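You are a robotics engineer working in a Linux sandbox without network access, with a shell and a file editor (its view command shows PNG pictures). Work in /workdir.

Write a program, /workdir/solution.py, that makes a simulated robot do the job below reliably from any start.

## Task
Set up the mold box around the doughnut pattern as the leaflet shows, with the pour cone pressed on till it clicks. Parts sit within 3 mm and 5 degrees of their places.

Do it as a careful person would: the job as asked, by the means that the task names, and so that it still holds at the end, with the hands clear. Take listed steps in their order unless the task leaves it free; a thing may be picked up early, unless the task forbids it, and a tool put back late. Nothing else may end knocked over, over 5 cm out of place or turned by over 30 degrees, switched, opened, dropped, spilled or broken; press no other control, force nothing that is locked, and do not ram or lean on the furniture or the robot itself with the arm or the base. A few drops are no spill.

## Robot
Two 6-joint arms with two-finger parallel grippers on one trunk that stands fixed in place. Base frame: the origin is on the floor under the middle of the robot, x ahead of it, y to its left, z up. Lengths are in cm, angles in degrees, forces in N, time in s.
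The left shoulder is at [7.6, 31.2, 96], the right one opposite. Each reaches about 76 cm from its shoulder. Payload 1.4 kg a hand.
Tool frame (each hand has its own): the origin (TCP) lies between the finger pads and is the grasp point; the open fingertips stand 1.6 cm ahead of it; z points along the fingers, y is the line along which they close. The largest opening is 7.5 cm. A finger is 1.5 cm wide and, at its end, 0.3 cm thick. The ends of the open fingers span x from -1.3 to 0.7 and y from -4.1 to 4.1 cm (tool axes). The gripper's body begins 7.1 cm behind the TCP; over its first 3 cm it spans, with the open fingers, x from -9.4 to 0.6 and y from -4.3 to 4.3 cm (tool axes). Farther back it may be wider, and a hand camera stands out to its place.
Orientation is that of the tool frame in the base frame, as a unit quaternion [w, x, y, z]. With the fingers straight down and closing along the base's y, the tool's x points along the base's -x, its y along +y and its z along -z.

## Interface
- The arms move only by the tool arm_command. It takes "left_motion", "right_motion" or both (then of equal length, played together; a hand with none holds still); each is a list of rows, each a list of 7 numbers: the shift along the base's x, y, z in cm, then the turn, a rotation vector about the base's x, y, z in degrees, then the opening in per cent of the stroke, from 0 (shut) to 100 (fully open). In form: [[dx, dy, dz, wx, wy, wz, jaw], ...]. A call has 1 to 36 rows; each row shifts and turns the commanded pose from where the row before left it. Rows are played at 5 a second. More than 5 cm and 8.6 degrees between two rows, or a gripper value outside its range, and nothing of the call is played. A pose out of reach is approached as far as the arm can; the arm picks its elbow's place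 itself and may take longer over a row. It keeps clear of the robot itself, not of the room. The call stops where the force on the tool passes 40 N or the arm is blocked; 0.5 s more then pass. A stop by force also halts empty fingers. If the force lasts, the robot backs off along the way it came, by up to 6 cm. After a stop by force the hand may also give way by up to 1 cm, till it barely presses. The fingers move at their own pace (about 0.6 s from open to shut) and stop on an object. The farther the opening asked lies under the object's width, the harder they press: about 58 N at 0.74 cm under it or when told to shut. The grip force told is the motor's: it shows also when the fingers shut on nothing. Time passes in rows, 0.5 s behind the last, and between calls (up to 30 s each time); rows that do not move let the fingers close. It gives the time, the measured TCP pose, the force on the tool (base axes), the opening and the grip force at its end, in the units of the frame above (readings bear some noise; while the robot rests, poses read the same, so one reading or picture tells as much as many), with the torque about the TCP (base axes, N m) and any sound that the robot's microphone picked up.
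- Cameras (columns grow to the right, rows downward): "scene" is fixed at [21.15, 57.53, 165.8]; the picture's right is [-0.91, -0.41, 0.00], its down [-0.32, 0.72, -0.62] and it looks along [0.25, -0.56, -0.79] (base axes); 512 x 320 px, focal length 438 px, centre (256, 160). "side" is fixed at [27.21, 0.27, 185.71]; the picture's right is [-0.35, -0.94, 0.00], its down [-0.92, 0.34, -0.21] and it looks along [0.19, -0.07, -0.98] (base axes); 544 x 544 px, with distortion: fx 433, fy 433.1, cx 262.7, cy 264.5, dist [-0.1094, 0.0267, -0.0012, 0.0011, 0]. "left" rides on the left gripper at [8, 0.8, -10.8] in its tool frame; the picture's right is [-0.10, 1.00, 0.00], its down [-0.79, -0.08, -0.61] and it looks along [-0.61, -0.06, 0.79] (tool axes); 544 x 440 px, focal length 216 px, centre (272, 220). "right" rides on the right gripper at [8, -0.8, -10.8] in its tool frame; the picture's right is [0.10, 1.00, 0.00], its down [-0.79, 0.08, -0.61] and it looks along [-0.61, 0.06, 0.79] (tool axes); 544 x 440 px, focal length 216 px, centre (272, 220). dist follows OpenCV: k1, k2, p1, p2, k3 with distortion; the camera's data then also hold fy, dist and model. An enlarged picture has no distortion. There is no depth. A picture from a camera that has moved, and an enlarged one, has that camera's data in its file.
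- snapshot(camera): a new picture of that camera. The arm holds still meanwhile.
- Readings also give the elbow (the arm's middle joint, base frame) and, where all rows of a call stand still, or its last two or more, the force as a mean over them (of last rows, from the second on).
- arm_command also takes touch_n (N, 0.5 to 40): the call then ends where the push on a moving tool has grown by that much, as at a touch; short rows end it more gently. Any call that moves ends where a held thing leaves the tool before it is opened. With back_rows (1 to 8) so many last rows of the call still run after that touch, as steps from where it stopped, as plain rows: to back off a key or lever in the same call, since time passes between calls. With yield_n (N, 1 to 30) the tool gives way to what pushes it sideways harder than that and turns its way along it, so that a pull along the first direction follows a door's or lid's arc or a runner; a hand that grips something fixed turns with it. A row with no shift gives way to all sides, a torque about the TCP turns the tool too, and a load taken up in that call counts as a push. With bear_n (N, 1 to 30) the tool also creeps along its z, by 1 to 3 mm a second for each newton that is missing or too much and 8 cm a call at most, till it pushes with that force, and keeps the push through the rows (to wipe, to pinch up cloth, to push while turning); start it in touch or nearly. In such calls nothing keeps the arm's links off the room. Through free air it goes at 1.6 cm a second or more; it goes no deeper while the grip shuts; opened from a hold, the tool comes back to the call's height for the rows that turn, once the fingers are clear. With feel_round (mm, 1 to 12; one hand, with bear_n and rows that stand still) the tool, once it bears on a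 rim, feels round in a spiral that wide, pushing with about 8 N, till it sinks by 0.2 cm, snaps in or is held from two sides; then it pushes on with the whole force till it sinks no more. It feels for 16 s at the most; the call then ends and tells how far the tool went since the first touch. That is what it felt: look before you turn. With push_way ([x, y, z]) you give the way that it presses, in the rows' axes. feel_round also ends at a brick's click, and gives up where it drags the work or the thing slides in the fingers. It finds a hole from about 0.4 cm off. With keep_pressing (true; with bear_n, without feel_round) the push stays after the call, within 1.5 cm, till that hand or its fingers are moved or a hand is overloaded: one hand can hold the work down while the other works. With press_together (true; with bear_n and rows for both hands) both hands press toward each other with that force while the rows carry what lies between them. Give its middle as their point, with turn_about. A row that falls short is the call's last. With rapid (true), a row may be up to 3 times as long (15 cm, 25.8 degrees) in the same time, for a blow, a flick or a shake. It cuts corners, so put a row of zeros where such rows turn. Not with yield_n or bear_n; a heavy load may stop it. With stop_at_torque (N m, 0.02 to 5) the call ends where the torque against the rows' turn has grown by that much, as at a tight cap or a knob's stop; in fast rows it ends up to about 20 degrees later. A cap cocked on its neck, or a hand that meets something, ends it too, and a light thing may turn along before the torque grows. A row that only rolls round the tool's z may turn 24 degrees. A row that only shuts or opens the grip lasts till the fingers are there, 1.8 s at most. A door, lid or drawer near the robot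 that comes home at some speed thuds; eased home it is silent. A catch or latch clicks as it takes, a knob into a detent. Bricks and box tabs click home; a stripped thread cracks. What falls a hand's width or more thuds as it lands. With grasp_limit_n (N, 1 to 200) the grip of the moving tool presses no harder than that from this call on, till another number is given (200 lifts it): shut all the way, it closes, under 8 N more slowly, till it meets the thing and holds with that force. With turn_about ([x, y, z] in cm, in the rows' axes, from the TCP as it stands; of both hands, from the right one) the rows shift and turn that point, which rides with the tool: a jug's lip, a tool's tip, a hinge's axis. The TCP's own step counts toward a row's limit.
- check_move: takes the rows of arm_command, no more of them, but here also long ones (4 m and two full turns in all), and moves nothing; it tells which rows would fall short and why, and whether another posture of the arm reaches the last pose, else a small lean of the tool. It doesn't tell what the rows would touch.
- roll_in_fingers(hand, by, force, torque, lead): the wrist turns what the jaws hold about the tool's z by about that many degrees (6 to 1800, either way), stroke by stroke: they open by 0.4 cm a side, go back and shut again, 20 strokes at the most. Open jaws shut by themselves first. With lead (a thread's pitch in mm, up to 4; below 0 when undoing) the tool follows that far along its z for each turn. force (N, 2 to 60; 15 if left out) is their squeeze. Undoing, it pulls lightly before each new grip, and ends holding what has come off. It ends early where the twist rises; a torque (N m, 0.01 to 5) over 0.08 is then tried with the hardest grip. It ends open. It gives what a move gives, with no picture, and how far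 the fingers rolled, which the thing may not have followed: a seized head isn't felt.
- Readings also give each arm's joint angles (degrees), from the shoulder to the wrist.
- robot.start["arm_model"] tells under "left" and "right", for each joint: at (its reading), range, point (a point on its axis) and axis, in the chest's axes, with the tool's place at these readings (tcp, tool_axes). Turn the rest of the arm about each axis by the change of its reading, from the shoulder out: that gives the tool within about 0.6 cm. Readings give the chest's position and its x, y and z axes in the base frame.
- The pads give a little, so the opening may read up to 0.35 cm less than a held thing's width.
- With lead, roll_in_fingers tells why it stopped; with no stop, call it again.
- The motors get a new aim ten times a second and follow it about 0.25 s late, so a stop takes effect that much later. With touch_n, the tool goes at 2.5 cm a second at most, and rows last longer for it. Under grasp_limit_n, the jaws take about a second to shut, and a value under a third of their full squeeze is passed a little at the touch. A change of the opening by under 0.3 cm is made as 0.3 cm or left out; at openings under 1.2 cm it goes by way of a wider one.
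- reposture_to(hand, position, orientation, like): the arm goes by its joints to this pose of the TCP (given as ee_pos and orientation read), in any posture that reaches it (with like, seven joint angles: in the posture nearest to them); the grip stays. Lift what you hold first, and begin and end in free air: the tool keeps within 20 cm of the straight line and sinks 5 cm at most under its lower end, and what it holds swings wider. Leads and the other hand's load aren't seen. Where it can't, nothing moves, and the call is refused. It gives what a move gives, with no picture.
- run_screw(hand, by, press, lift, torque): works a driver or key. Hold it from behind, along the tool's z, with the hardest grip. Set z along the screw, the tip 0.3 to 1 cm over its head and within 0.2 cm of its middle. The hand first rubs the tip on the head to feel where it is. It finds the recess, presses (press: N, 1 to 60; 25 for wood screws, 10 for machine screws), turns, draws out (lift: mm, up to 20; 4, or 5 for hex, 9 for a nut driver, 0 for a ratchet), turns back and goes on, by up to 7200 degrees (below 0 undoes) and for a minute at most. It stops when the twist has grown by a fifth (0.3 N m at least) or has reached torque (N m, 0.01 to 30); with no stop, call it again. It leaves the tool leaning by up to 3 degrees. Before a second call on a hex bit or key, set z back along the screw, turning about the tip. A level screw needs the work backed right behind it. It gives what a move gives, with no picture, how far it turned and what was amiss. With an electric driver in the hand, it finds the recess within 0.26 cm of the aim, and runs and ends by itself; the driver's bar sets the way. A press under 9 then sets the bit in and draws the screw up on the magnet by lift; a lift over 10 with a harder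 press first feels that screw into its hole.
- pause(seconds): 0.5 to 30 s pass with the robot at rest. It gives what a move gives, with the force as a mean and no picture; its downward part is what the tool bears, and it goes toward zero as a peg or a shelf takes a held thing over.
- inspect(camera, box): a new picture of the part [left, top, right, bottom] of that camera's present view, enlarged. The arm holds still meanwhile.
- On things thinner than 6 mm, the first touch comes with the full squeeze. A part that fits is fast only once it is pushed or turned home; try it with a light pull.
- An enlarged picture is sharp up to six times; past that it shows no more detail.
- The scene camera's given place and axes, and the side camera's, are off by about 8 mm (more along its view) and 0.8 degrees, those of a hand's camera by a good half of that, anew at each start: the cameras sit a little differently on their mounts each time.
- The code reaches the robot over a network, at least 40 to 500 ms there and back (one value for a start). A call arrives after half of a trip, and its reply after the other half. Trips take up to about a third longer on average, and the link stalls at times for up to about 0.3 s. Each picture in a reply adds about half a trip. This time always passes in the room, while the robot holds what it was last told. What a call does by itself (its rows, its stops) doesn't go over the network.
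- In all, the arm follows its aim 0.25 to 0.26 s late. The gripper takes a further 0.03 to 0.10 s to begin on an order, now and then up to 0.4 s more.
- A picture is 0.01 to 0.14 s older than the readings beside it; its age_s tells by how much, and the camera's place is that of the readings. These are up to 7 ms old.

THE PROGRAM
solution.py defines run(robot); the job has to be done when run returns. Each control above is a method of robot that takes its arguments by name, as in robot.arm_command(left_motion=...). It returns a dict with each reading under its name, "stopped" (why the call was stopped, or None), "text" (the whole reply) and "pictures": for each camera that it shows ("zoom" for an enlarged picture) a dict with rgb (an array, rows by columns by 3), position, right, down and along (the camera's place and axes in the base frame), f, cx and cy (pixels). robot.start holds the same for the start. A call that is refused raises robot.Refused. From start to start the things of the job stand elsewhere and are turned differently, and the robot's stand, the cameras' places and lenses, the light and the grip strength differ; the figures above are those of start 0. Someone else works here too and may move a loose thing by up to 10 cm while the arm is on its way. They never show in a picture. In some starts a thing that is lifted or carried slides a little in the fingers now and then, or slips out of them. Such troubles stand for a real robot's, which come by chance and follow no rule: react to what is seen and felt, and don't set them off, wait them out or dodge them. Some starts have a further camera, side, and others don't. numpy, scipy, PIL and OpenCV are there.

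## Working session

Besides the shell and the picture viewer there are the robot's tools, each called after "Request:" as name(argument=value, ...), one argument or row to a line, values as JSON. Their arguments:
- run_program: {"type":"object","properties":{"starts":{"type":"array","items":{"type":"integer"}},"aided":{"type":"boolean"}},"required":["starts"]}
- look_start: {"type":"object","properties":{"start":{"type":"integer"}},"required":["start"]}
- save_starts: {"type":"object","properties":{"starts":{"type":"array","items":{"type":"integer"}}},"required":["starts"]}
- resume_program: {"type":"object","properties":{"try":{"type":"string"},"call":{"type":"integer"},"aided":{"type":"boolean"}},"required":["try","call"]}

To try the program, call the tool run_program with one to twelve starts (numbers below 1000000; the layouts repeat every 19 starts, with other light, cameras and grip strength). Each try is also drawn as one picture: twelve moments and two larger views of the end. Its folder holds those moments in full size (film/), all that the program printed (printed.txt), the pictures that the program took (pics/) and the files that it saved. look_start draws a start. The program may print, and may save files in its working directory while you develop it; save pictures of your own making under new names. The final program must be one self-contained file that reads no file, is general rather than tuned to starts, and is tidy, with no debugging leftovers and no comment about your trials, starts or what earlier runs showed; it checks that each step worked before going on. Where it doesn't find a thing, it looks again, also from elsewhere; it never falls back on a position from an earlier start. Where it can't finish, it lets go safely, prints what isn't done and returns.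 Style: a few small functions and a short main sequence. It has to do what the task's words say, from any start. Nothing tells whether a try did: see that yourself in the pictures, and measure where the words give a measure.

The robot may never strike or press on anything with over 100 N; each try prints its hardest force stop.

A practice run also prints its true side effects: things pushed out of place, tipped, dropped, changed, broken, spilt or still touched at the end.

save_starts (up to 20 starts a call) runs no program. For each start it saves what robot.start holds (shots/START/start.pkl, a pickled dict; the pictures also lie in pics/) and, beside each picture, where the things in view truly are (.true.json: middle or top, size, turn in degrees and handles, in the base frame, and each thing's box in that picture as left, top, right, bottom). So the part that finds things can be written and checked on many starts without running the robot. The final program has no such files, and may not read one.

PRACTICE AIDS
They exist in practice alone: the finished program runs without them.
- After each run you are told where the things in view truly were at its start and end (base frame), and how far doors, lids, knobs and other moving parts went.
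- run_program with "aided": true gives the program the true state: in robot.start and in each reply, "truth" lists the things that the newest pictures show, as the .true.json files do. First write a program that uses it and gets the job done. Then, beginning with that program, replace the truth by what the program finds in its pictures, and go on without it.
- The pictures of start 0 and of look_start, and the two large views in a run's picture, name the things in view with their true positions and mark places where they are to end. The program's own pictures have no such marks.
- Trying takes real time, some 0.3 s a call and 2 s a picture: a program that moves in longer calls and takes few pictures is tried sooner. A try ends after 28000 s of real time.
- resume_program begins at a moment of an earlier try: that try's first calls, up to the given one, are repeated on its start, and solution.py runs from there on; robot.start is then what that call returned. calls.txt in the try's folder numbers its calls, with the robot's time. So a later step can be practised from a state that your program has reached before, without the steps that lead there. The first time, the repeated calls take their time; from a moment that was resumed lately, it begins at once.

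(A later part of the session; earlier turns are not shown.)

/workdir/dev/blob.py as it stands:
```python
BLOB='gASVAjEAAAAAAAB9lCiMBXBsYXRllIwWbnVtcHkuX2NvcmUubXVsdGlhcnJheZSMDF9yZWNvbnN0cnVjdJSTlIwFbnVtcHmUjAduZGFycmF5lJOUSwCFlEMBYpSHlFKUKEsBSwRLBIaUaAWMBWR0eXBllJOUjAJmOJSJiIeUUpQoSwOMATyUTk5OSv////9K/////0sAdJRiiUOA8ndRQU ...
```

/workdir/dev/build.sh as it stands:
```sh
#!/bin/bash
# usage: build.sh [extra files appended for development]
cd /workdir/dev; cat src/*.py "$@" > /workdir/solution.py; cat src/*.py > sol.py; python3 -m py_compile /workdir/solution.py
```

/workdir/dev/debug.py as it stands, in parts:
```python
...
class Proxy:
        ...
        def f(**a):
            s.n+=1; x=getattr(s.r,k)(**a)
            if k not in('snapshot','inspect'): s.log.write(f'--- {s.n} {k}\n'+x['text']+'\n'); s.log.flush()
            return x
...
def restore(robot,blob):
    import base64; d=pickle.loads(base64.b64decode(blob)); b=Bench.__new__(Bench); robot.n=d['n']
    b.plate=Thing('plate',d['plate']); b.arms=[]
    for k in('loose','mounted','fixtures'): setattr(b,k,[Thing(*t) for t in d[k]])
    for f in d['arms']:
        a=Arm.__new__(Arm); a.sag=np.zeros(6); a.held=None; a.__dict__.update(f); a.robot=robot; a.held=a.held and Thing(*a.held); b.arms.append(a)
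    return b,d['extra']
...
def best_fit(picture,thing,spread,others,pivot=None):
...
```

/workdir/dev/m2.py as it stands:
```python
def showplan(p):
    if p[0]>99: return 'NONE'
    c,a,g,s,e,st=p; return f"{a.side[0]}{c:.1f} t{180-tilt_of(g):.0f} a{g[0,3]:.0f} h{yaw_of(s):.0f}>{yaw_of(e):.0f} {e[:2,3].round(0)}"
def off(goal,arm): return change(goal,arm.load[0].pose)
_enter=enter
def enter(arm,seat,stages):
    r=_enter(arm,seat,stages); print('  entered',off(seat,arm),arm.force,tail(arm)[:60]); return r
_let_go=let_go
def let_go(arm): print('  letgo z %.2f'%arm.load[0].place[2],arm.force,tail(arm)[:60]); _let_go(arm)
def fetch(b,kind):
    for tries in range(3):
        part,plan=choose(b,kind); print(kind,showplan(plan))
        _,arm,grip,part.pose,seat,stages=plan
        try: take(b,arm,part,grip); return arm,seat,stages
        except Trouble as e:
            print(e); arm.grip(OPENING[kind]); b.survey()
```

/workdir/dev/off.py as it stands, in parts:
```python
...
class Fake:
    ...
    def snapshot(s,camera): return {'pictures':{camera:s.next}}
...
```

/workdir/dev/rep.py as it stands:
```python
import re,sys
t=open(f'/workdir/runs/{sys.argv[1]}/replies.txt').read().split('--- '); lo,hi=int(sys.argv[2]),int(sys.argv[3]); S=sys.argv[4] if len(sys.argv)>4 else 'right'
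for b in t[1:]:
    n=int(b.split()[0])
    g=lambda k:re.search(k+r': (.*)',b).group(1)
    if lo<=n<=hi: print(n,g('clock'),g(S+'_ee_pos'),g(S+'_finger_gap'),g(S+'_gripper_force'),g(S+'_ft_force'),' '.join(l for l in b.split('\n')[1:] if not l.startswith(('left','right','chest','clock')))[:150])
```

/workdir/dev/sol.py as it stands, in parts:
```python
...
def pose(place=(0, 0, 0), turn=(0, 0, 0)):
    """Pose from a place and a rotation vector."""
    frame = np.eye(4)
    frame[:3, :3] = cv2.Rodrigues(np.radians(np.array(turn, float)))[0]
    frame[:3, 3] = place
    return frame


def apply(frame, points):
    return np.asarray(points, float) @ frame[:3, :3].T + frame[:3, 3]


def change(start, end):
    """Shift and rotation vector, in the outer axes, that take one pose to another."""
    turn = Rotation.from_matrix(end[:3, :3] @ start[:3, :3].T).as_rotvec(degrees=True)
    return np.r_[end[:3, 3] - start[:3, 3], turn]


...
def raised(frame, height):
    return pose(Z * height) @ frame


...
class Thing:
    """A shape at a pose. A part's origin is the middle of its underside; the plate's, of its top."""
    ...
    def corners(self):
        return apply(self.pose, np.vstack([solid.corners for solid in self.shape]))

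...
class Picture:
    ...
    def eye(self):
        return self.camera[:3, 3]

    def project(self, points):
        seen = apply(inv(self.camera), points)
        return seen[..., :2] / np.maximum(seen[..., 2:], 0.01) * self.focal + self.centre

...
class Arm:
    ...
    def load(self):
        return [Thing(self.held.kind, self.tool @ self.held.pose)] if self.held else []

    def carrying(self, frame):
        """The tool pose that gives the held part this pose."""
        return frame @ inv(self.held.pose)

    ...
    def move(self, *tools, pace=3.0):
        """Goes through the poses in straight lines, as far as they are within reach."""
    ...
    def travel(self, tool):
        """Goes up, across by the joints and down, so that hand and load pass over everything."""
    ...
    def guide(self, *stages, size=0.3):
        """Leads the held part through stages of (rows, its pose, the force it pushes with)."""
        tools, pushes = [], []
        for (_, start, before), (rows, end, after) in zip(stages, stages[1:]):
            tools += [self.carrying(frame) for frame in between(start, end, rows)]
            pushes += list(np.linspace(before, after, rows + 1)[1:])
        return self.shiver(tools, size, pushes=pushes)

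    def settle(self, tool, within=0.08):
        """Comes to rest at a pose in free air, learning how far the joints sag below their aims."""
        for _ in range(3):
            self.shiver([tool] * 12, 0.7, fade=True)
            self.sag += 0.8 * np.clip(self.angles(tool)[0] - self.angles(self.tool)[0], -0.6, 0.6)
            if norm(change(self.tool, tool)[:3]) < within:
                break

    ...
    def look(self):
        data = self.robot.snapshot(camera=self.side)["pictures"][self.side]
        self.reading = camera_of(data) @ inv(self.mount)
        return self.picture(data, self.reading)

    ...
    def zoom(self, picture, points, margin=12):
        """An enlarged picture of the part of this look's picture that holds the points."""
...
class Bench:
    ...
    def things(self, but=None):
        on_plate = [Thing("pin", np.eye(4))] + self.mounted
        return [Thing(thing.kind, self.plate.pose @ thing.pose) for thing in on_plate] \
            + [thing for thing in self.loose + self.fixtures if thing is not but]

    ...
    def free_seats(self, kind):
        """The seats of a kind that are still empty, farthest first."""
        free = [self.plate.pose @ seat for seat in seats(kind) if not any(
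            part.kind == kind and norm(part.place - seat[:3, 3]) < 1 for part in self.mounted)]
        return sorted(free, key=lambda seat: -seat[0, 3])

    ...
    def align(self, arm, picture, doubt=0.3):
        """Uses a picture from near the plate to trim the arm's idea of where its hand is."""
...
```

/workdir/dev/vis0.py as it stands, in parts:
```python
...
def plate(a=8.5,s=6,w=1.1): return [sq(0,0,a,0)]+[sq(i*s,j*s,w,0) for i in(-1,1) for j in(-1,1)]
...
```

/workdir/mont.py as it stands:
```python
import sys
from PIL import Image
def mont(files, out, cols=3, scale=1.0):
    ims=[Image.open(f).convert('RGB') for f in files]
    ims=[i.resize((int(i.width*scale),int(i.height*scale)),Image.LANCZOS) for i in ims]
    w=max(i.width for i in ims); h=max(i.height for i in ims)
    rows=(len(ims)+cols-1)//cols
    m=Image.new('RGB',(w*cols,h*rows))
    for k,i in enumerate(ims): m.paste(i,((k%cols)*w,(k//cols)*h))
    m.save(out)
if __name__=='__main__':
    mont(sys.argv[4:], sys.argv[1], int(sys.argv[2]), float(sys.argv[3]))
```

View /workdir/start0/pics/000_scene.png

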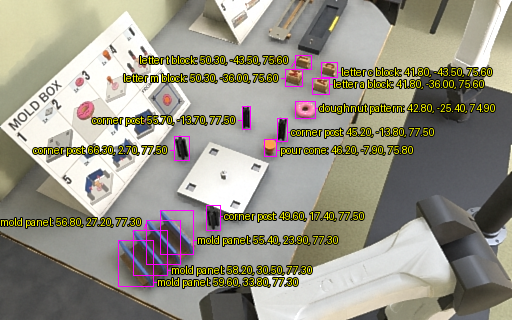

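```bash
cd /workdir; cat runs/028_start8/printed.txt | head -70; ls runs/028_start8/pics | head -40; python3 mont.py pics/a.png 3 1 runs/028_start8/fits/00[2-7]*.jpg
```

```text
panel l3.3 t60 a1 h-25>-94 [60.  4.]
  fit 5 plate 0.58 125 sw 0.8 [ 0.43 -0.12  0.31  1.19  1.12  0.42]
  bfit 6 panel held 1.00 84 [-0.9 -0.  -0.4 -0.   0.6 -0. ]
  watch [-0.96 -0.   -0.37 -0.    0.6  -0.  ]
  bfit 7 panel held 0.34 103 [-0.   0.1 -0.  -0.  -0.   0. ]
  own [-0.    0.07  0.01  0.05  0.   -0.01]
  fit 8 plate 0.59 128 sw 0.5 [ 0.41 -0.12  0.29  1.2   1.16  0.44]
   0 0 [ 0.58 -0.64 -0.12 -0.09 -0.15] [ 0.59 -0.66 -0.23] 0.4
  fit 10 plate 0.58 126 sw 0.4 [ 0.44 -0.13  0.28  1.23  1.15  0.44]
   1 0 [ 1.04  0.49 -0.01 -0.01 -0.18] [ 1.03  0.48 -0.15] 0.8
   [2.78 1.17 0.89 0.36 1.75]
  letgo z 79.82 [-2.5  9.2 21.5] 
panel l0.5 t25 a0 h-25>-4 [54. 10.]
  fit 16 plate 0.60 103 sw -0.1 [ 0.24 -0.2   0.24  1.22  1.39  0.3 ]
  bfit 17 panel held 1.00 40 [-0.7 -0.  -0.9 -0.  -2.3  0. ]
  watch [-0.58 -0.   -0.87 -0.   -2.29  0.  ]
  bfit 18 panel held 0.63 133 [-0. -0. -0. -0. -0. -0.]
  own [ 0.   -0.01  0.    0.01 -0.01  0.01]
  fit 19 plate 0.61 106 sw -0.1 [ 0.21 -0.22  0.22  1.24  1.41  0.26]
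   0 0 [ 0.48 -0.82 -0.15 -0.14 -0.02] [ 0.54 -0.78 -0.03] 0.4
  fit 21 plate 0.59 102 sw 0.4 [ 0.24 -0.2   0.21  1.18  1.39  0.24]
   1 0 [0.98 0.37 0.05 0.07 0.1 ] [1.02 0.36 0.13] -0.3
   [ 1.46  0.88  0.01 -0.03  0.82]
  letgo z 80.63 [-2.3  0.1  4.9] stops so far: 1, the hardest at 46 N stopped in row 18 (left
panel l0.5 t30 a0 h-25>-4 [53. -2.]
  bfit 28 panel held 0.33 52 [ 0.  -0.  -0.2  0.   0.9 -0. ]
  watch [ 0. -0. -0. -0.  0.  0.]
  own [ 0.   -0.01  0.    0.01  0.   -0.  ]
  fit 30 plate 0.61 109 sw 0.1 [ 0.21 -0.25  0.17  1.49  0.95  0.43]
  bfit 31 panel held 0.39 66 [ 0.3 -0.  -0.1  0.   3.1 -0. ]
   0 0 [ 0.12 -1.27 -0.05 -0.05  0.15] [ 0.12 -1.27  0.15] 6.7
  fit 32 plate 0.62 110 sw 0.1 [ 0.23 -0.25  0.19  1.48  0.94  0.45]
  bfit 33 panel held 0.39 66 [ 0.4 -0.  -0.2  0.   4.2 -0. ]
   0 0.09 [ 0.22 -1.2  -0.01  0.01  0.23] [ 0.22 -1.2   0.23] 7.0
  fit 34 plate 0.60 108 sw -0.1 [ 0.17 -0.28  0.19  1.5   0.99  0.44]
  bfit 35 panel held 0.44 75 [ 0.6 -0.  -0.2  0.   4.3 -0. ]
   0 -0.09 [ 0.21 -1.15 -0.22 -0.23  0.02] [ 0.21 -1.15  0.02] 6.9
  fit 36 plate 0.55 97 sw -0.7 [ 0.05 -0.35  0.23  1.54  1.05  0.46]
  bfit 37 panel held 0.40 68 [ 0.5 -0.  -0.2  0.   4.9 -0. ]
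   0 0.18 [ 0.29 -0.98  0.05  0.07  0.08] [ 0.29 -0.98  0.08] 0.9
  fit 38 plate 0.64 111 sw 0.3 [ 0.26 -0.25  0.18  1.46  0.91  0.42]
  bfit 39 panel held 0.39 63 [ 0.1 -0.  -0.   0.   6.5 -0. ]
   1 0 [ 0.6  -0.15 -0.27 -0.23  0.31] [ 0.6  -0.15  0.31] 6.8
  fit 40 plate 0.56 101 sw -1.0 [ 0.06 -0.35  0.23  1.11  1.15  1.11]
  bfit 41 panel held 0.38 59 [ 0.  -0.   0.1 -0.   8.  -0. ]
   1 0.09 [ 0.77  0.04 -0.3  -0.26  0.48] [0.77 0.04 0.48] 4.2
  fit 42 plate 0.62 108 sw 0.2 [ 0.22 -0.24  0.16  1.48  0.95  0.43]
  bfit 43 panel held 0.39 61 [ 0.   0.   0.1 -0.   8.9 -0. ]
   1 -0.09 [ 0.83  0.09 -0.51 -0.46  0.46] [0.83 0.09 0.46] 5.9
  fit 44 plate 0.57 98 sw -0.4 [ 0.15 -0.28  0.21  1.52  0.99  0.48]
  bfit 45 panel held 0.39 61 [ 0.3 -0.  -0.  -0.   9.  -0. ]
   1 0.18 [ 0.85  0.12 -0.2  -0.17  0.35] [0.85 0.12 0.35] 7.5
  fit 46 plate 0.64 111 sw 0.0 [ 0.22 -0.24  0.16  1.51  0.97  0.44]
  bfit 47 panel held 0.38 60 [ 0.2 -0.   0.  -0.   9.3 -0. ]
   1 -0.18 [ 0.89  0.21 -0.24 -0.22  0.3 ] [0.89 0.21 0.3 ] 1.3
  fit 48 plate 0.63 110 sw -0.1 [ 0.21 -0.25  0.18  1.51  0.96  0.46]
  bfit 49 panel held 0.40 62 [ 0.4 -0.  -0.  -0.   9.5 -0. ]
   1 0.27 [ 0.88  0.2  -0.18 -0.16  0.21] [0.88 0.2  0.21] 3.8
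  fit 50 plate 0.58 102 sw -0.5 [ 0.11 -0.31  0.21  1.53  1.02  0.46]
  bfit 51 panel held 0.40 63 [-0.1  0.  -0.  -0.  10.1 -0. ]
   1 -0.27 [ 0.9   0.04 -0.63 -0.57  0.65] [0.9  0.04 0.65] 4.8
275_left.json
275_left.png
276_zoom.json
276_zoom.png
283_left.json
283_left.png
289_left.json
289_left.png
290_right.json
290_right.png
291_zoom.json
291_zoom.png
292_zoom.json
292_zoom.png
298_right.json
298_right.png
299_zoom.json
299_zoom.png
301_right.json
301_right.png
303_zoom.json
303_zoom.png
309_left.json
309_left.png
310_zoom.json
310_zoom.png
317_left.json
317_left.png
322_left.json
322_left.png
323_right.json
323_right.png
324_zoom.json
324_zoom.png
325_zoom.json
325_zoom.png
331_right.json
331_right.png
332_zoom.json
332_zoom.png
```

View /workdir/pics/a.png

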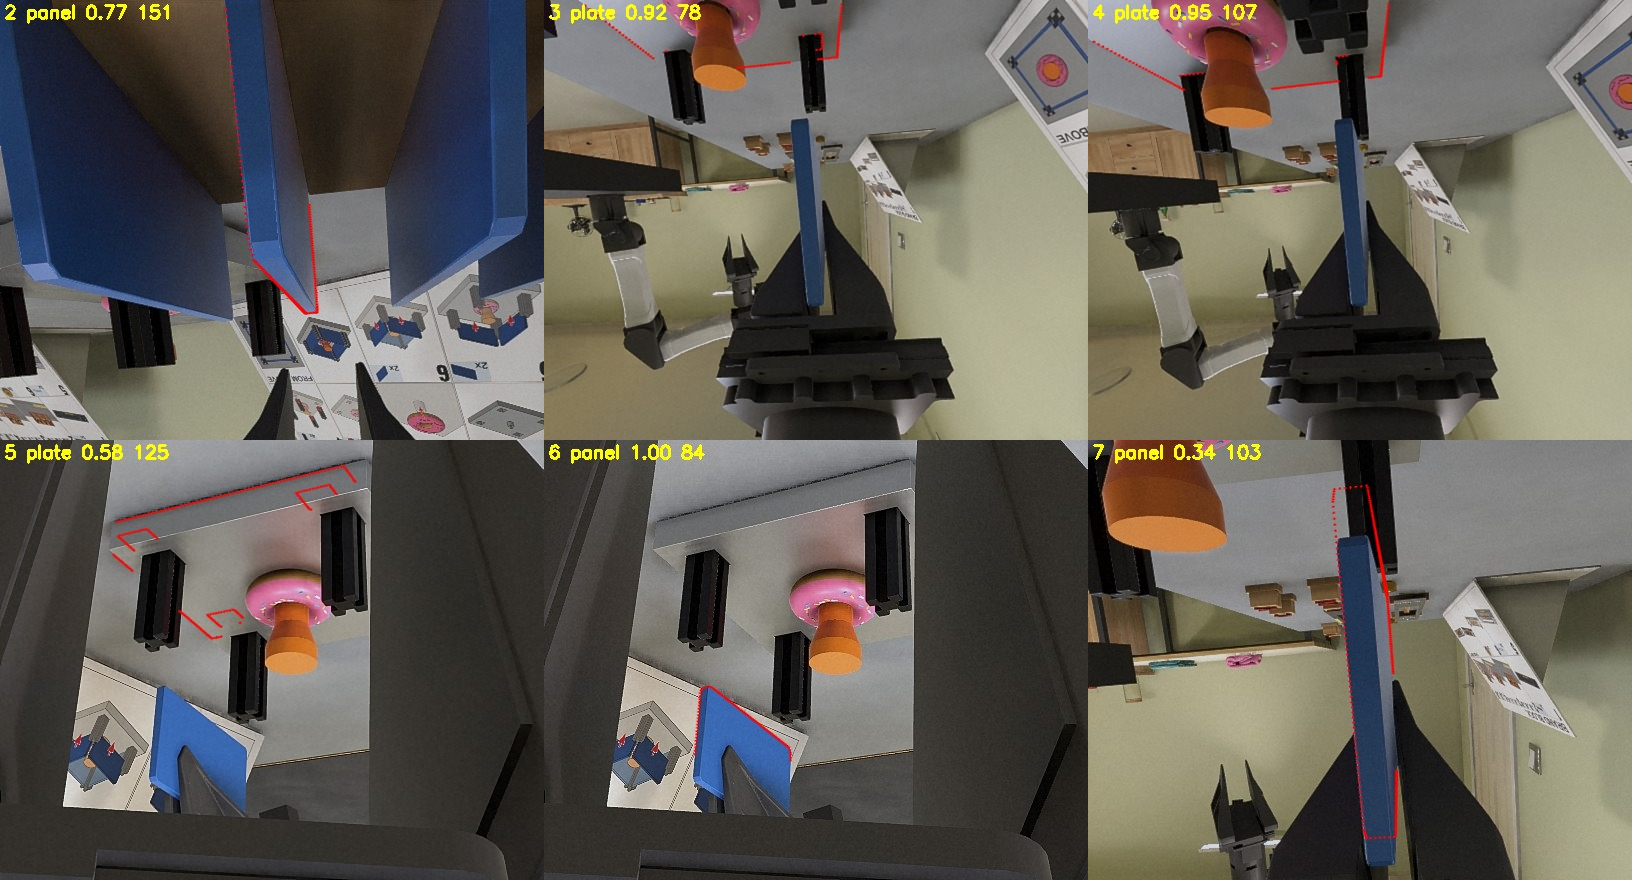

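```bash
cd /workdir/dev; cat > m7.py <<'EOF'
def dipped(s,lean,depths,insets):
    a,b=(np.array([x,s*(0.31-i),5.6-d]) for x,d,i in zip((-5.15,5.15),depths,insets))
    w=(b-a)/norm(b-a)
    return pose((a+b)/2,Z*np.degrees(np.arctan2(w[1],w[0])))@pose(turn=-Y*np.degrees(np.arcsin(w[2])))@pose(turn=-X*s*lean)@pose(-Y*s*.25)
def seq(s,L=14):
    return [(0,dipped(s,L,(-.5,-1.3),(.5,.5)),(0,0,0)),(5,dipped(s,L,(.45,-.5),(.5,.5)),(0,0,-.7)),(7,dipped(s,L,(.55,-.45),(-.1,.5)),(0,1.2*s,-1)),
            (5,dipped(s,L,(.6,.45),(0,.6)),(0,.5*s,-1)),(7,dipped(s,L,(.6,.6),(0,-.2)),(0,1.5*s,-1.5)),(10,dipped(s,0,(1,1),(.06,.06)),(0,.5*s,-1.5))]
def sim(s,L=14):
    return [(0,dipped(s,L,(-.6,-.6),(.55,.55)),(0,0,0)),(6,dipped(s,L,(.45,.45),(.55,.55)),(0,0,-1)),(12,dipped(s,L,(.55,.55),(-.1,-.1)),(0,1.5*s,-1.5)),
            (10,dipped(s,0,(1,1),(.06,.06)),(0,.5*s,-1.5))]
def ends(arm,seat):
    P=apply(inv(seat)@arm.load[0].pose,[[-5.15,0,0],[5.15,0,0]]); return np.r_[5.6-P[:,2],P[:,1],P[:,0].mean()]
def see(arm,p):
    g=arm.load[0]; s=best_fit(arm.zoom(p,g.corners(),25),g,[.3,.06,.3,.4,2,.4],p.hand,arm.tool); d=change(np.eye(4),inv(g.pose)@s.pose)
    arm.held.pose=inv(arm.tool)@s.pose; return '%.2f'%s.support+str(d)
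def run(robot):
    robot=Proxy(robot); b,x=restore(robot,BLOB); rng=np.random.default_rng(0)
    for n in range(2):
        arm,seat,stages=fetch(b,'panel')
        above=raised(seat,7.4)
        arm.travel(raised(arm.carrying(above), 2) @ pose(-3 * Z)); b.align(arm, arm.look())
        for k in range(8):
            arm.move(arm.carrying(above)); arm.settle(arm.carrying(above),.15); p=arm.look(); ok=b.align(arm,p,.12); t=see(arm,p)
            err=rng.uniform(-1,1,6)*[.15,.2,.1,0,1,.8]*(k>3); s=(1,-1)[k//2%2]; f=(seq,sim)[k%2]
            S=seat@pose(Z*5.6)@pose(err[:3],err[3:])@pose(-Z*5.6)
            last=_enter(arm,S,f(s)); e=ends(arm,seat); e2=0
            if e[:2].min()>.4:
                arm.guide(last,(6,raised(seat,3.2),-1*Z),(2,raised(seat,3.2),-1*Z)); e2=ends(arm,seat)
            print(k,f.__name__,s,ok,t,'err',err,'\n    ',e,e2,arm.force)
            if k==7 and np.ndim(e2) and e2[:2].min()>1.8: break
            arm.guide((0,arm.load[0].pose,0*Z),(10,raised(seat,6.4),0*Z))
        else: return
        arm.guide((0,raised(seat,3.2),-Z),(8,seat,-Z),(3,seat,-3*Z)); print(ends(arm,seat))
        let_go(arm); b.mounted.append(Thing('panel',inv(b.plate.pose)@seat))
EOF
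./build.sh debug.py m2.py blob.py m7.py
```

```text
(no output)
```

Request:
resume_program(
  try="026_start8",
  call=227,
)

```text
start 8: the program ran to its end; ended at 1177 s after 206 calls; force stops 0; side effects: mold wall1 is still touched; picture: runs/029_start8/film.png
truly, at the start (base frame, cm): doughnut pattern middle [41.8, -28.7, 74.9], turned -129.0 degrees; corner post middle [52.7, 21.4, 77.5], turned -146.0 degrees; corner post middle [38.7, -14.9, 77.5], turned 0.0 degrees; corner post middle [61.1, -10.7, 77.5], turned 55.0 degrees; corner post middle [61.0, -22.4, 77.5], turned -153.0 degrees; mold panel middle [45.0, 29.5, 77.3], turned -22.0 degrees; mold panel middle [43.6, 26.1, 77.3], turned -22.0 degrees; mold panel middle [42.3, 22.8, 77.3], turned -22.0 degrees; mold panel middle [41.0, 19.4, 77.3], turned -22.0 degrees; pour cone middle [35.9, -8.5, 75.8], turned -140.0 degrees; letter a block middle [41.8, -36.0, 75.6], turned -90.0 degrees; display sign middle [49.8, 61.2, 83.5], turned 180.0 degrees; letter m block middle [50.3, -36.0, 75.6], turned -90.0 degrees; letter c block middle [41.8, -43.5, 75.6], turned -90.0 degrees; slotted block middle [43.0, 24.5, 74.8], turned -112.0 degrees; sign rest middle [49.8, 61.5, 75.0], turned -90.0 degrees
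truly, at the end (base frame, cm): doughnut pattern middle [52.9, 5.6, 77.1], turned -87.0 degrees; corner post middle [58.8, 11.5, 78.3], turned 180.0 degrees; corner post middle [46.8, 11.5, 78.3], turned 89.0 degrees; corner post middle [58.8, -0.6, 78.3], turned 0.0 degrees; corner post middle [46.8, -0.5, 78.3], turned -180.0 degrees; mold panel middle [45.1, 29.8, 77.3], turned -21.0 degrees; mold panel middle [53.1, 11.6, 85.3], turned 0.0 degrees; mold panel middle [60.5, 4.9, 79.0], turned -91.0 degrees; mold panel middle [41.1, 19.8, 77.3], turned -21.0 degrees; pour cone middle [52.8, 5.5, 79.8], turned -113.0 degrees; mold base middle [52.8, 5.5, 76.5], turned -90.0 degrees; slotted block middle [43.1, 24.8, 74.8], turned -111.0 degrees; letter c block middle [41.8, -43.5, 75.6], turned -90.0 degrees; letter a block middle [41.8, -36.0, 75.6], turned -90.0 degrees; leaflet middle [82.7, 14.5, 87.3], turned -74.0 degrees; letter t block middle [50.3, -43.5, 75.6], turned -90.0 degrees
bfit 9 panel held 0.66 192 [ 0.   0.  -0.   0.  -2.1 -0. ]
2 seq -1 True 0.66[ 0.14  0.   -0.06 -0.04 -2.1   0.01] err [ 0. -0.  0. -0.  0.  0.] 
     [ 0.58  0.35 -0.22 -0.28  0.32] 0 [-3.3  1.2  2.8]
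  bfit 11 panel held 0.70 203 [ 0.1  0.   0.1 -0.1 -2.8 -0. ]
3 sim -1 True 0.70[ 0.26  0.02 -0.24  0.06 -2.75  0.09] err [-0. -0. -0. -0.  0.  0.] 
     [ 0.67  0.41 -0.02 -0.09  0.56] [ 1.3   0.65  0.04 -0.12  0.83] [-7.2  5.5  9.2]
4 seq 1 True 0.74[ 0.02  0.    0.02 -0.   -0.43  0.03] err [ 0.03 -0.05  0.1   0.    0.37  0.24] 
     [ 1.9   2.25 -0.94 -0.84 -0.4 ] [ 3.72  4.   -1.33 -1.27 -0.48] [ 6.6 -1.4 -1.9]
5 sim 1 True 0.76[-0.07  0.    0.15  0.01  0.15  0.05] err [ 0.06 -0.04 -0.07  0.    0.05 -0.3 ] 
     [0.59 0.25 0.92 0.81 0.74] 0 [-5.4  2.3  6. ]
6 seq -1 True 0.72[-0.01  0.    0.03  0.01  0.06  0.  ] err [-0.    0.16  0.09 -0.    0.14 -0.29] 
     [0.45 0.44 1.52 1.41 0.24] [1.84 1.86 0.7  0.71 0.15] [ 4.7 -1.4  0.1]
7 sim -1 True 0.74[ 0.    0.   -0.01  0.   -0.09  0.01] err [ 0.03 -0.06 -0.02  0.   -0.55  0.2 ] 
     [ 0.75  0.77  0.71  0.81 -0.02] [1.93 1.94 0.91 0.9  0.13] [-2.2  0.1 -1.2]
[ 5.09  5.16  0.74  0.75 -0.08]
  letgo z 76.67 [-7.4  1.7  0.7] 
panel l0.5 t25 a0 h-25>-4 [54. 10.]
0 seq 1 True 0.82[-0.4   0.03  0.08  0.33  0.86  0.08] err [-0.  0.  0. -0.  0. -0.] 
     [ 0.43  0.13 -0.08 -0.01  0.81] 0 [-1.2  2.   7.5]
1 sim 1 True 0.81[-0.04  0.    0.03  0.04  0.21  0.03] err [-0. -0. -0.  0. -0. -0.] 
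     [ 0.42  0.17 -0.19 -0.19  0.69] 0 [-2.4  1.2  8.3]
2 seq -1 True 0.79[-0.    0.    0.    0.01  0.01 -0.  ] err [-0. -0. -0.  0. -0.  0.] 
     [ 1.27  1.37  0.05  0.06 -0.36] [ 2.51  2.59  0.07  0.01 -0.17] [-1.6  1.6 -1.5]
3 sim -1 True 0.81[-0.03 -0.    0.04  0.01  0.16  0.01] err [-0.  0. -0. -0.  0.  0.] 
     [ 1.17  1.28  0.07  0.09 -0.24] [ 2.54  2.61  0.16  0.14 -0.23] [-0.1 -0.3 -0.2]
4 seq 1 True 0.80[-0.06  0.    0.06  0.02  0.31  0.02] err [-0.02  0.18 -0.   -0.    0.24  0.79] 
     [ 0.42  0.04 -0.27 -0.08  0.99] 0 [ 0.6 -0.8  7. ]
5 sim 1 True 0.79[-0.02  0.01 -0.17 -0.06 -0.39  0.05] err [ 0.13 -0.02  0.05 -0.    0.06  0.46] 
     [ 0.4   0.15 -0.14  0.02  0.82] 0 [-4.8  2.7  7. ]
6 seq -1 True 0.77[ 0.01 -0.   -0.   -0.   -0.13 -0.  ] err [-0.03  0.09  0.04  0.   -0.77  0.37] 
     [ 0.88  0.8  -0.02  0.07 -0.11] [ 2.14  2.17  0.02  0.01 -0.05] [-0.1  0.6 -1. ]
7 sim -1 True 0.79[ 0.   -0.    0.   -0.01 -0.01  0.  ] err [ 0.13  0.19 -0.1   0.    0.96  0.73] 
     [0.3  0.12 0.03 0.23 0.97] 0 [-3.6  2.4  7.6]
```

```bash
cd /workdir; head -12 runs/029_start8/printed.txt; ls runs/029_start8/fits | head -30; python3 mont.py pics/a.png 3 1 runs/029_start8/fits/00[4-9]*.jpg
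```

```text
panel l3.3 t60 a1 h-25>-94 [60.  4.]
  fit 3 plate 0.52 47 sw -0.6 [ 0.4   0.13  0.16 -0.31  0.23  0.64]
  bfit 5 panel held 0.53 164 [ 0.3  0.  -0.4  0.1 -1.5  0.1]
0 seq 1 True 0.53[-0.42  0.01 -0.07  0.05 -1.54 -0.17] err [ 0. -0. -0. -0.  0.  0.] 
     [0.47 0.3  0.49 0.49 0.25] 0 [ 7.9 -0.2  3.8]
  bfit 7 panel held 0.65 187 [-0.  -0.  -0.1 -0.  -0.2  0. ]
1 sim 1 True 0.65[-0.07  0.    0.11  0.06 -0.18  0.01] err [ 0.  0.  0.  0.  0. -0.] 
     [ 1.05  1.1   0.3   0.34 -0.01] [1.24 0.55 0.94 0.77 0.94] [ 4.1  4.8 12.6]
  bfit 9 panel held 0.66 192 [ 0.   0.  -0.   0.  -2.1 -0. ]
2 seq -1 True 0.66[ 0.14  0.   -0.06 -0.04 -2.1   0.01] err [ 0. -0.  0. -0.  0.  0.] 
     [ 0.58  0.35 -0.22 -0.28  0.32] 0 [-3.3  1.2  2.8]
  bfit 11 panel held 0.70 203 [ 0.1  0.   0.1 -0.1 -2.8 -0. ]
001_plate.jpg
002_panel.jpg
002_panel.pkl
003_plate.jpg
004_plate.jpg
005_panel.jpg
005_panel.pkl
006_plate.jpg
007_panel.jpg
007_panel.pkl
008_plate.jpg
009_panel.jpg
009_panel.pkl
010_plate.jpg
011_panel.jpg
011_panel.pkl
012_plate.jpg
013_panel.jpg
013_panel.pkl
014_plate.jpg
015_panel.jpg
015_panel.pkl
016_plate.jpg
017_panel.jpg
017_panel.pkl
018_plate.jpg
019_panel.jpg
019_panel.pkl
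020_plate.jpg
021_panel.jpg
```

View /workdir/pics/a.png

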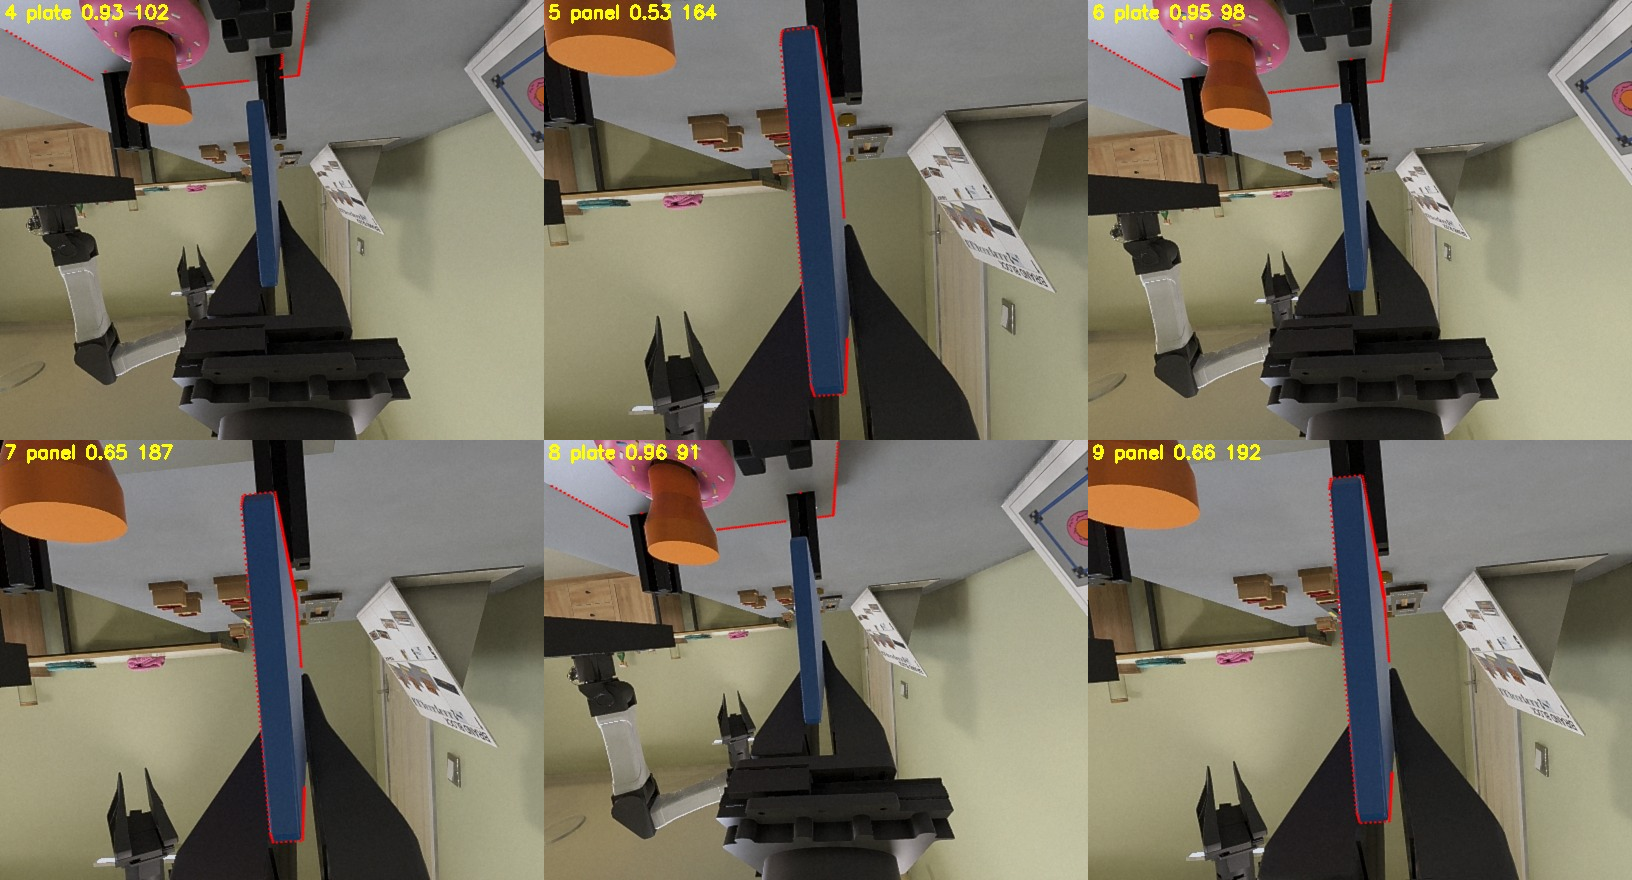

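```bash
cd /workdir/dev; cat > m8.py <<'EOF'
def dipped(s,lean,depths,insets):
    a,b=(np.array([x,s*(0.31-i),5.6-d]) for x,d,i in zip((-5.15,5.15),depths,insets))
    w=(b-a)/norm(b-a)
    return pose((a+b)/2,Z*np.degrees(np.arctan2(w[1],w[0])))@pose(turn=-Y*np.degrees(np.arcsin(w[2])))@pose(turn=-X*s*lean)@pose(-Y*s*.25)
def sim(s,L=14):
    return [(0,dipped(s,L,(-.6,-.6),(.55,.55)),(0,0,0)),(6,dipped(s,L,(.45,.45),(.55,.55)),(0,0,-1)),(12,dipped(s,L,(.55,.55),(-.1,-.1)),(0,1.5*s,-1.5)),
            (10,dipped(s,0,(1,1),(.06,.06)),(0,.5*s,-1.5))]
def ends(arm,seat,s=0):
    P=apply(inv(seat)@arm.load[0].pose,[[-5.15,.25*s,0],[5.15,.25*s,0]]); return np.r_[5.6-P[:,2],P[:,1],P[:,0].mean()]
def see(arm,p):
    g=arm.load[0]; s=best_fit(arm.zoom(p,g.corners(),25),g,[.3,.06,.3,.4,2,.4],p.hand,arm.tool); d=change(np.eye(4),inv(g.pose)@s.pose)
    arm.held.pose=inv(arm.tool)@s.pose; return '%.2f'%s.support+str(d)
def shot(b,arm,seat,name):
    p=arm.look(); ims=[]
    for x in (-5.3,5.3):
        z=arm.zoom(p,apply(seat,[[x,-1.2,5.6],[x,1.2,5.6]]),5)
        im=np.clip((z.rgb*.6)**.6*255,0,255).astype(np.uint8)
        for t in b.things()+arm.load:
            if t.kind in('post','panel'):
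                for u in z.project(t.corners()): cv2.circle(im,tuple(int(v) for v in u.clip(-99,999)),2,(255,0,0) if t.kind=='post' else (0,255,0),-1)
        ims.append(im)
    cv2.imwrite(name+'.jpg',np.vstack(ims)[...,::-1])
    T=arm.robot.snapshot(camera='scene').get('truth',[]); T=T['things'] if isinstance(T,dict) else T
    return [t['centre'] for t in T if t['name'] in('mold panel','corner post') and t['centre'][2]>78 and t['centre'][1]>8]
def run(robot):
    robot=Proxy(robot); b,x=restore(robot,BLOB); rng=np.random.default_rng(0)
    b.mounted.append(Thing('panel',inv(b.plate.pose)@b.free_seats('panel')[0]))
    arm,seat,stages=fetch(b,'panel'); b.mounted.pop()
    above=raised(seat,7.4)
    arm.travel(raised(arm.carrying(above), 2) @ pose(-3 * Z)); b.align(arm, arm.look())
    for k,s in enumerate((1,-1)):
        arm.move(arm.carrying(above)); arm.settle(arm.carrying(above),.15); p=arm.look(); ok=b.align(arm,p,.12); print(see(arm,p))
        st=[(rows, seat @ frame, seat[:3, :3] @ push) for rows, frame, push in sim(s)]
        arm.move(arm.carrying(st[0][1])); arm.settle(arm.carrying(st[0][1])); print(s,0,ends(arm,seat,s),shot(b,arm,seat,f's{k}0'))
        for i in range(1,4):
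            arm.guide(st[i-1],st[i],size=.4); print(s,i,ends(arm,seat,s),arm.force,shot(b,arm,seat,f's{k}{i}'))
        arm.guide((0,arm.load[0].pose,0*Z),(10,raised(seat,6.4),0*Z))
EOF
./build.sh debug.py m2.py blob.py m8.py
```

```text
(no output)
```

Request:
resume_program(
  try="026_start8",
  call=227,
  aided=true,
)

```text
start 8: the program ran to its end; ended at 694 s after 66 calls; force stops 0; side effects: mold wall2 is still touched; picture: runs/030_start8/film.png
truly, at the start (base frame, cm): doughnut pattern middle [41.8, -28.7, 74.9], turned -129.0 degrees; corner post middle [52.7, 21.4, 77.5], turned -146.0 degrees; corner post middle [38.7, -14.9, 77.5], turned 0.0 degrees; corner post middle [61.1, -10.7, 77.5], turned 55.0 degrees; corner post middle [61.0, -22.4, 77.5], turned -153.0 degrees; mold panel middle [45.0, 29.5, 77.3], turned -22.0 degrees; mold panel middle [43.6, 26.1, 77.3], turned -22.0 degrees; mold panel middle [42.3, 22.8, 77.3], turned -22.0 degrees; mold panel middle [41.0, 19.4, 77.3], turned -22.0 degrees; pour cone middle [35.9, -8.5, 75.8], turned -140.0 degrees; letter a block middle [41.8, -36.0, 75.6], turned -90.0 degrees; display sign middle [49.8, 61.2, 83.5], turned 180.0 degrees; letter m block middle [50.3, -36.0, 75.6], turned -90.0 degrees; letter c block middle [41.8, -43.5, 75.6], turned -90.0 degrees; slotted block middle [43.0, 24.5, 74.8], turned -112.0 degrees; sign rest middle [49.8, 61.5, 75.0], turned -90.0 degrees
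truly, at the end (base frame, cm): doughnut pattern middle [52.9, 5.6, 77.1], turned -87.0 degrees; corner post middle [58.8, 11.5, 78.3], turned -179.0 degrees; corner post middle [46.8, 11.5, 78.3], turned 90.0 degrees; corner post middle [58.8, -0.5, 78.3], turned 0.0 degrees; corner post middle [46.8, -0.5, 78.3], turned -180.0 degrees; mold panel middle [45.0, 29.5, 77.3], turned -22.0 degrees; mold panel middle [43.7, 26.2, 77.3], turned -22.0 degrees; mold panel middle [52.7, 11.5, 85.3], turned 0.0 degrees; mold panel middle [41.0, 19.5, 77.3], turned -22.0 degrees; pour cone middle [52.8, 5.5, 79.8], turned -113.0 degrees; mold base middle [52.8, 5.5, 76.5], turned -90.0 degrees; slotted block middle [43.0, 24.6, 74.8], turned -112.0 degrees; letter c block middle [41.8, -43.5, 75.6], turned -90.0 degrees; letter a block middle [41.8, -36.0, 75.6], turned -90.0 degrees; leaflet middle [82.7, 14.5, 87.3], turned -74.0 degrees; letter t block middle [50.3, -43.5, 75.6], turned -90.0 degrees
panel l0.4 t25 a0 h-25>-4 [54. 10.]
0.95[ 0.02 -0.    0.04  0.01  0.04  0.03]
1 0 [-0.55 -0.56 -0.21 -0.21 -0.03] [[58.8, 11.5, 78.3], [46.8, 11.5, 78.3], [52.6, 11.7, 85.2]]
1 1 [ 0.15  0.12 -0.31 -0.31  0.07] [ 2.5 -0.4  3. ] [[58.8, 11.5, 78.3], [46.8, 11.4, 78.3], [52.7, 11.7, 84.5]]
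1 2 [0.51 0.57 0.59 0.6  0.04] [-0.8 -0.2  0.8] [[58.8, 11.6, 78.3], [46.8, 11.6, 78.3], [52.7, 12.4, 84.2]]
1 3 [0.86 0.87 0.2  0.18 0.12] [0.3 0.1 1.2] [[58.8, 11.5, 78.3], [46.8, 11.5, 78.3], [52.8, 11.4, 83.8]]
0.95[ 0.01 -0.    0.02  0.    0.02  0.03]
-1 0 [-0.61 -0.67  0.29  0.27  0.16] [[58.8, 11.5, 78.3], [46.8, 11.5, 78.3], [52.8, 11.3, 85.2]]
-1 1 [0.17 0.19 0.42 0.36 0.01] [-2.4  2.2  4.2] [[58.8, 11.5, 78.3], [46.8, 11.6, 78.3], [52.7, 11.4, 84.5]]
-1 2 [ 0.73  0.74 -0.66 -0.68  0.03] [ 6.1 -3.7  1.6] [[58.8, 11.3, 78.3], [46.8, 11.3, 78.3], [52.7, 10.6, 83.8]]
-1 3 [ 1.26  1.34 -0.24 -0.26 -0.11] [ 3.7 -2.6 -0.2] [[58.8, 11.5, 78.3], [46.7, 11.5, 78.3], [52.5, 11.4, 83.3]]
```

```bash
cd /workdir; python3 mont.py pics/a.png 4 0.75 runs/030_start8/s0[0-3].jpg
```

```text
(no output)
```

View /workdir/pics/a.png

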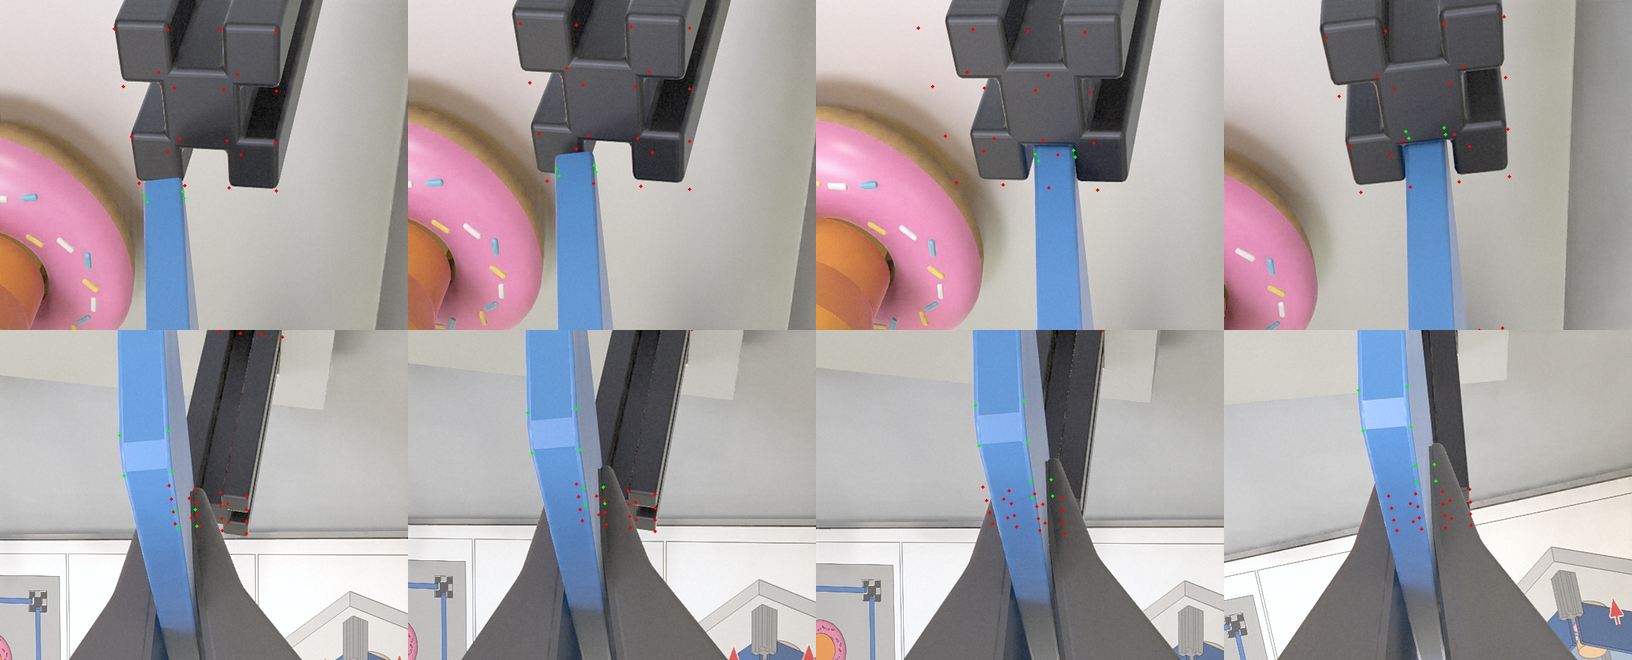

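```bash
cd /workdir; python3 mont.py pics/a.png 3 1 runs/029_start8/fits/002*.jpg runs/029_start8/fits/02[1-4]*.jpg runs/030_start8/fits/005*.jpg; python3 dev/rep.py 029_start8 228 250 left | cut -c1-130
```

```text
228 609.4 [23.56, 41.93, 102.27] 3.44 0.1 [0.0, -0.5, 0.1] 
229 614.5 [44.16, 22.12, 84.34] 2.44 0.0 [0.0, -1.0, 1.7] 
232 618.9 [44.04, 22.03, 82.9] 2.44 0.1 [-0.6, 0.8, 1.2] 
233 620.6 [43.83, 22.0, 79.28] 2.44 0.2 [-2.0, 0.6, 2.6] 
234 623.5 [43.98, 22.08, 79.33] 2.44 0.0 [0.8, -0.4, -1.5] 
235 624.8 [43.97, 22.05, 79.32] 0.41 50.8 [-0.4, 0.1, -0.5] 
236 626.5 [43.92, 21.95, 81.78] 0.41 50.9 [1.3, 1.1, -2.7] 
237 631.4 [59.05, 6.41, 91.8] 0.41 51.5 [-6.7, 1.1, -1.3] 
239 633.0 [58.89, 3.77, 88.52] 0.41 51.4 [6.1, -1.1, -1.1] 
240 636.5 [58.8, 3.59, 88.15] 0.41 51.8 [1.9, -0.1, -1.7] 
241 640.0 [59.06, 3.59, 88.56] 0.41 50.8 [-3.5, 1.5, -0.3] 
242 643.5 [58.96, 3.66, 88.64] 0.41 50.7 [5.7, -1.5, -0.4] 
245 645.7 [57.13, 3.84, 88.61] 0.41 50.8 [-4.7, 1.3, 3.1] 
246 649.2 [56.41, 4.1, 87.66] 0.41 51.0 [1.3, 0.2, -1.5] 
247 652.7 [56.5, 4.13, 87.58] 0.41 50.4 [1.7, -0.5, -0.4] 
248 656.2 [56.38, 4.16, 87.12] 0.41 51.1 [4.6, -1.6, -2.0] 
249 664.4 [59.67, 2.8, 86.3] 0.41 50.8 [7.9, -0.2, 3.8] 
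250 667.5 [59.39, 3.03, 87.68] 0.41 51.0 [-4.6, 1.3, -1.0] 
```

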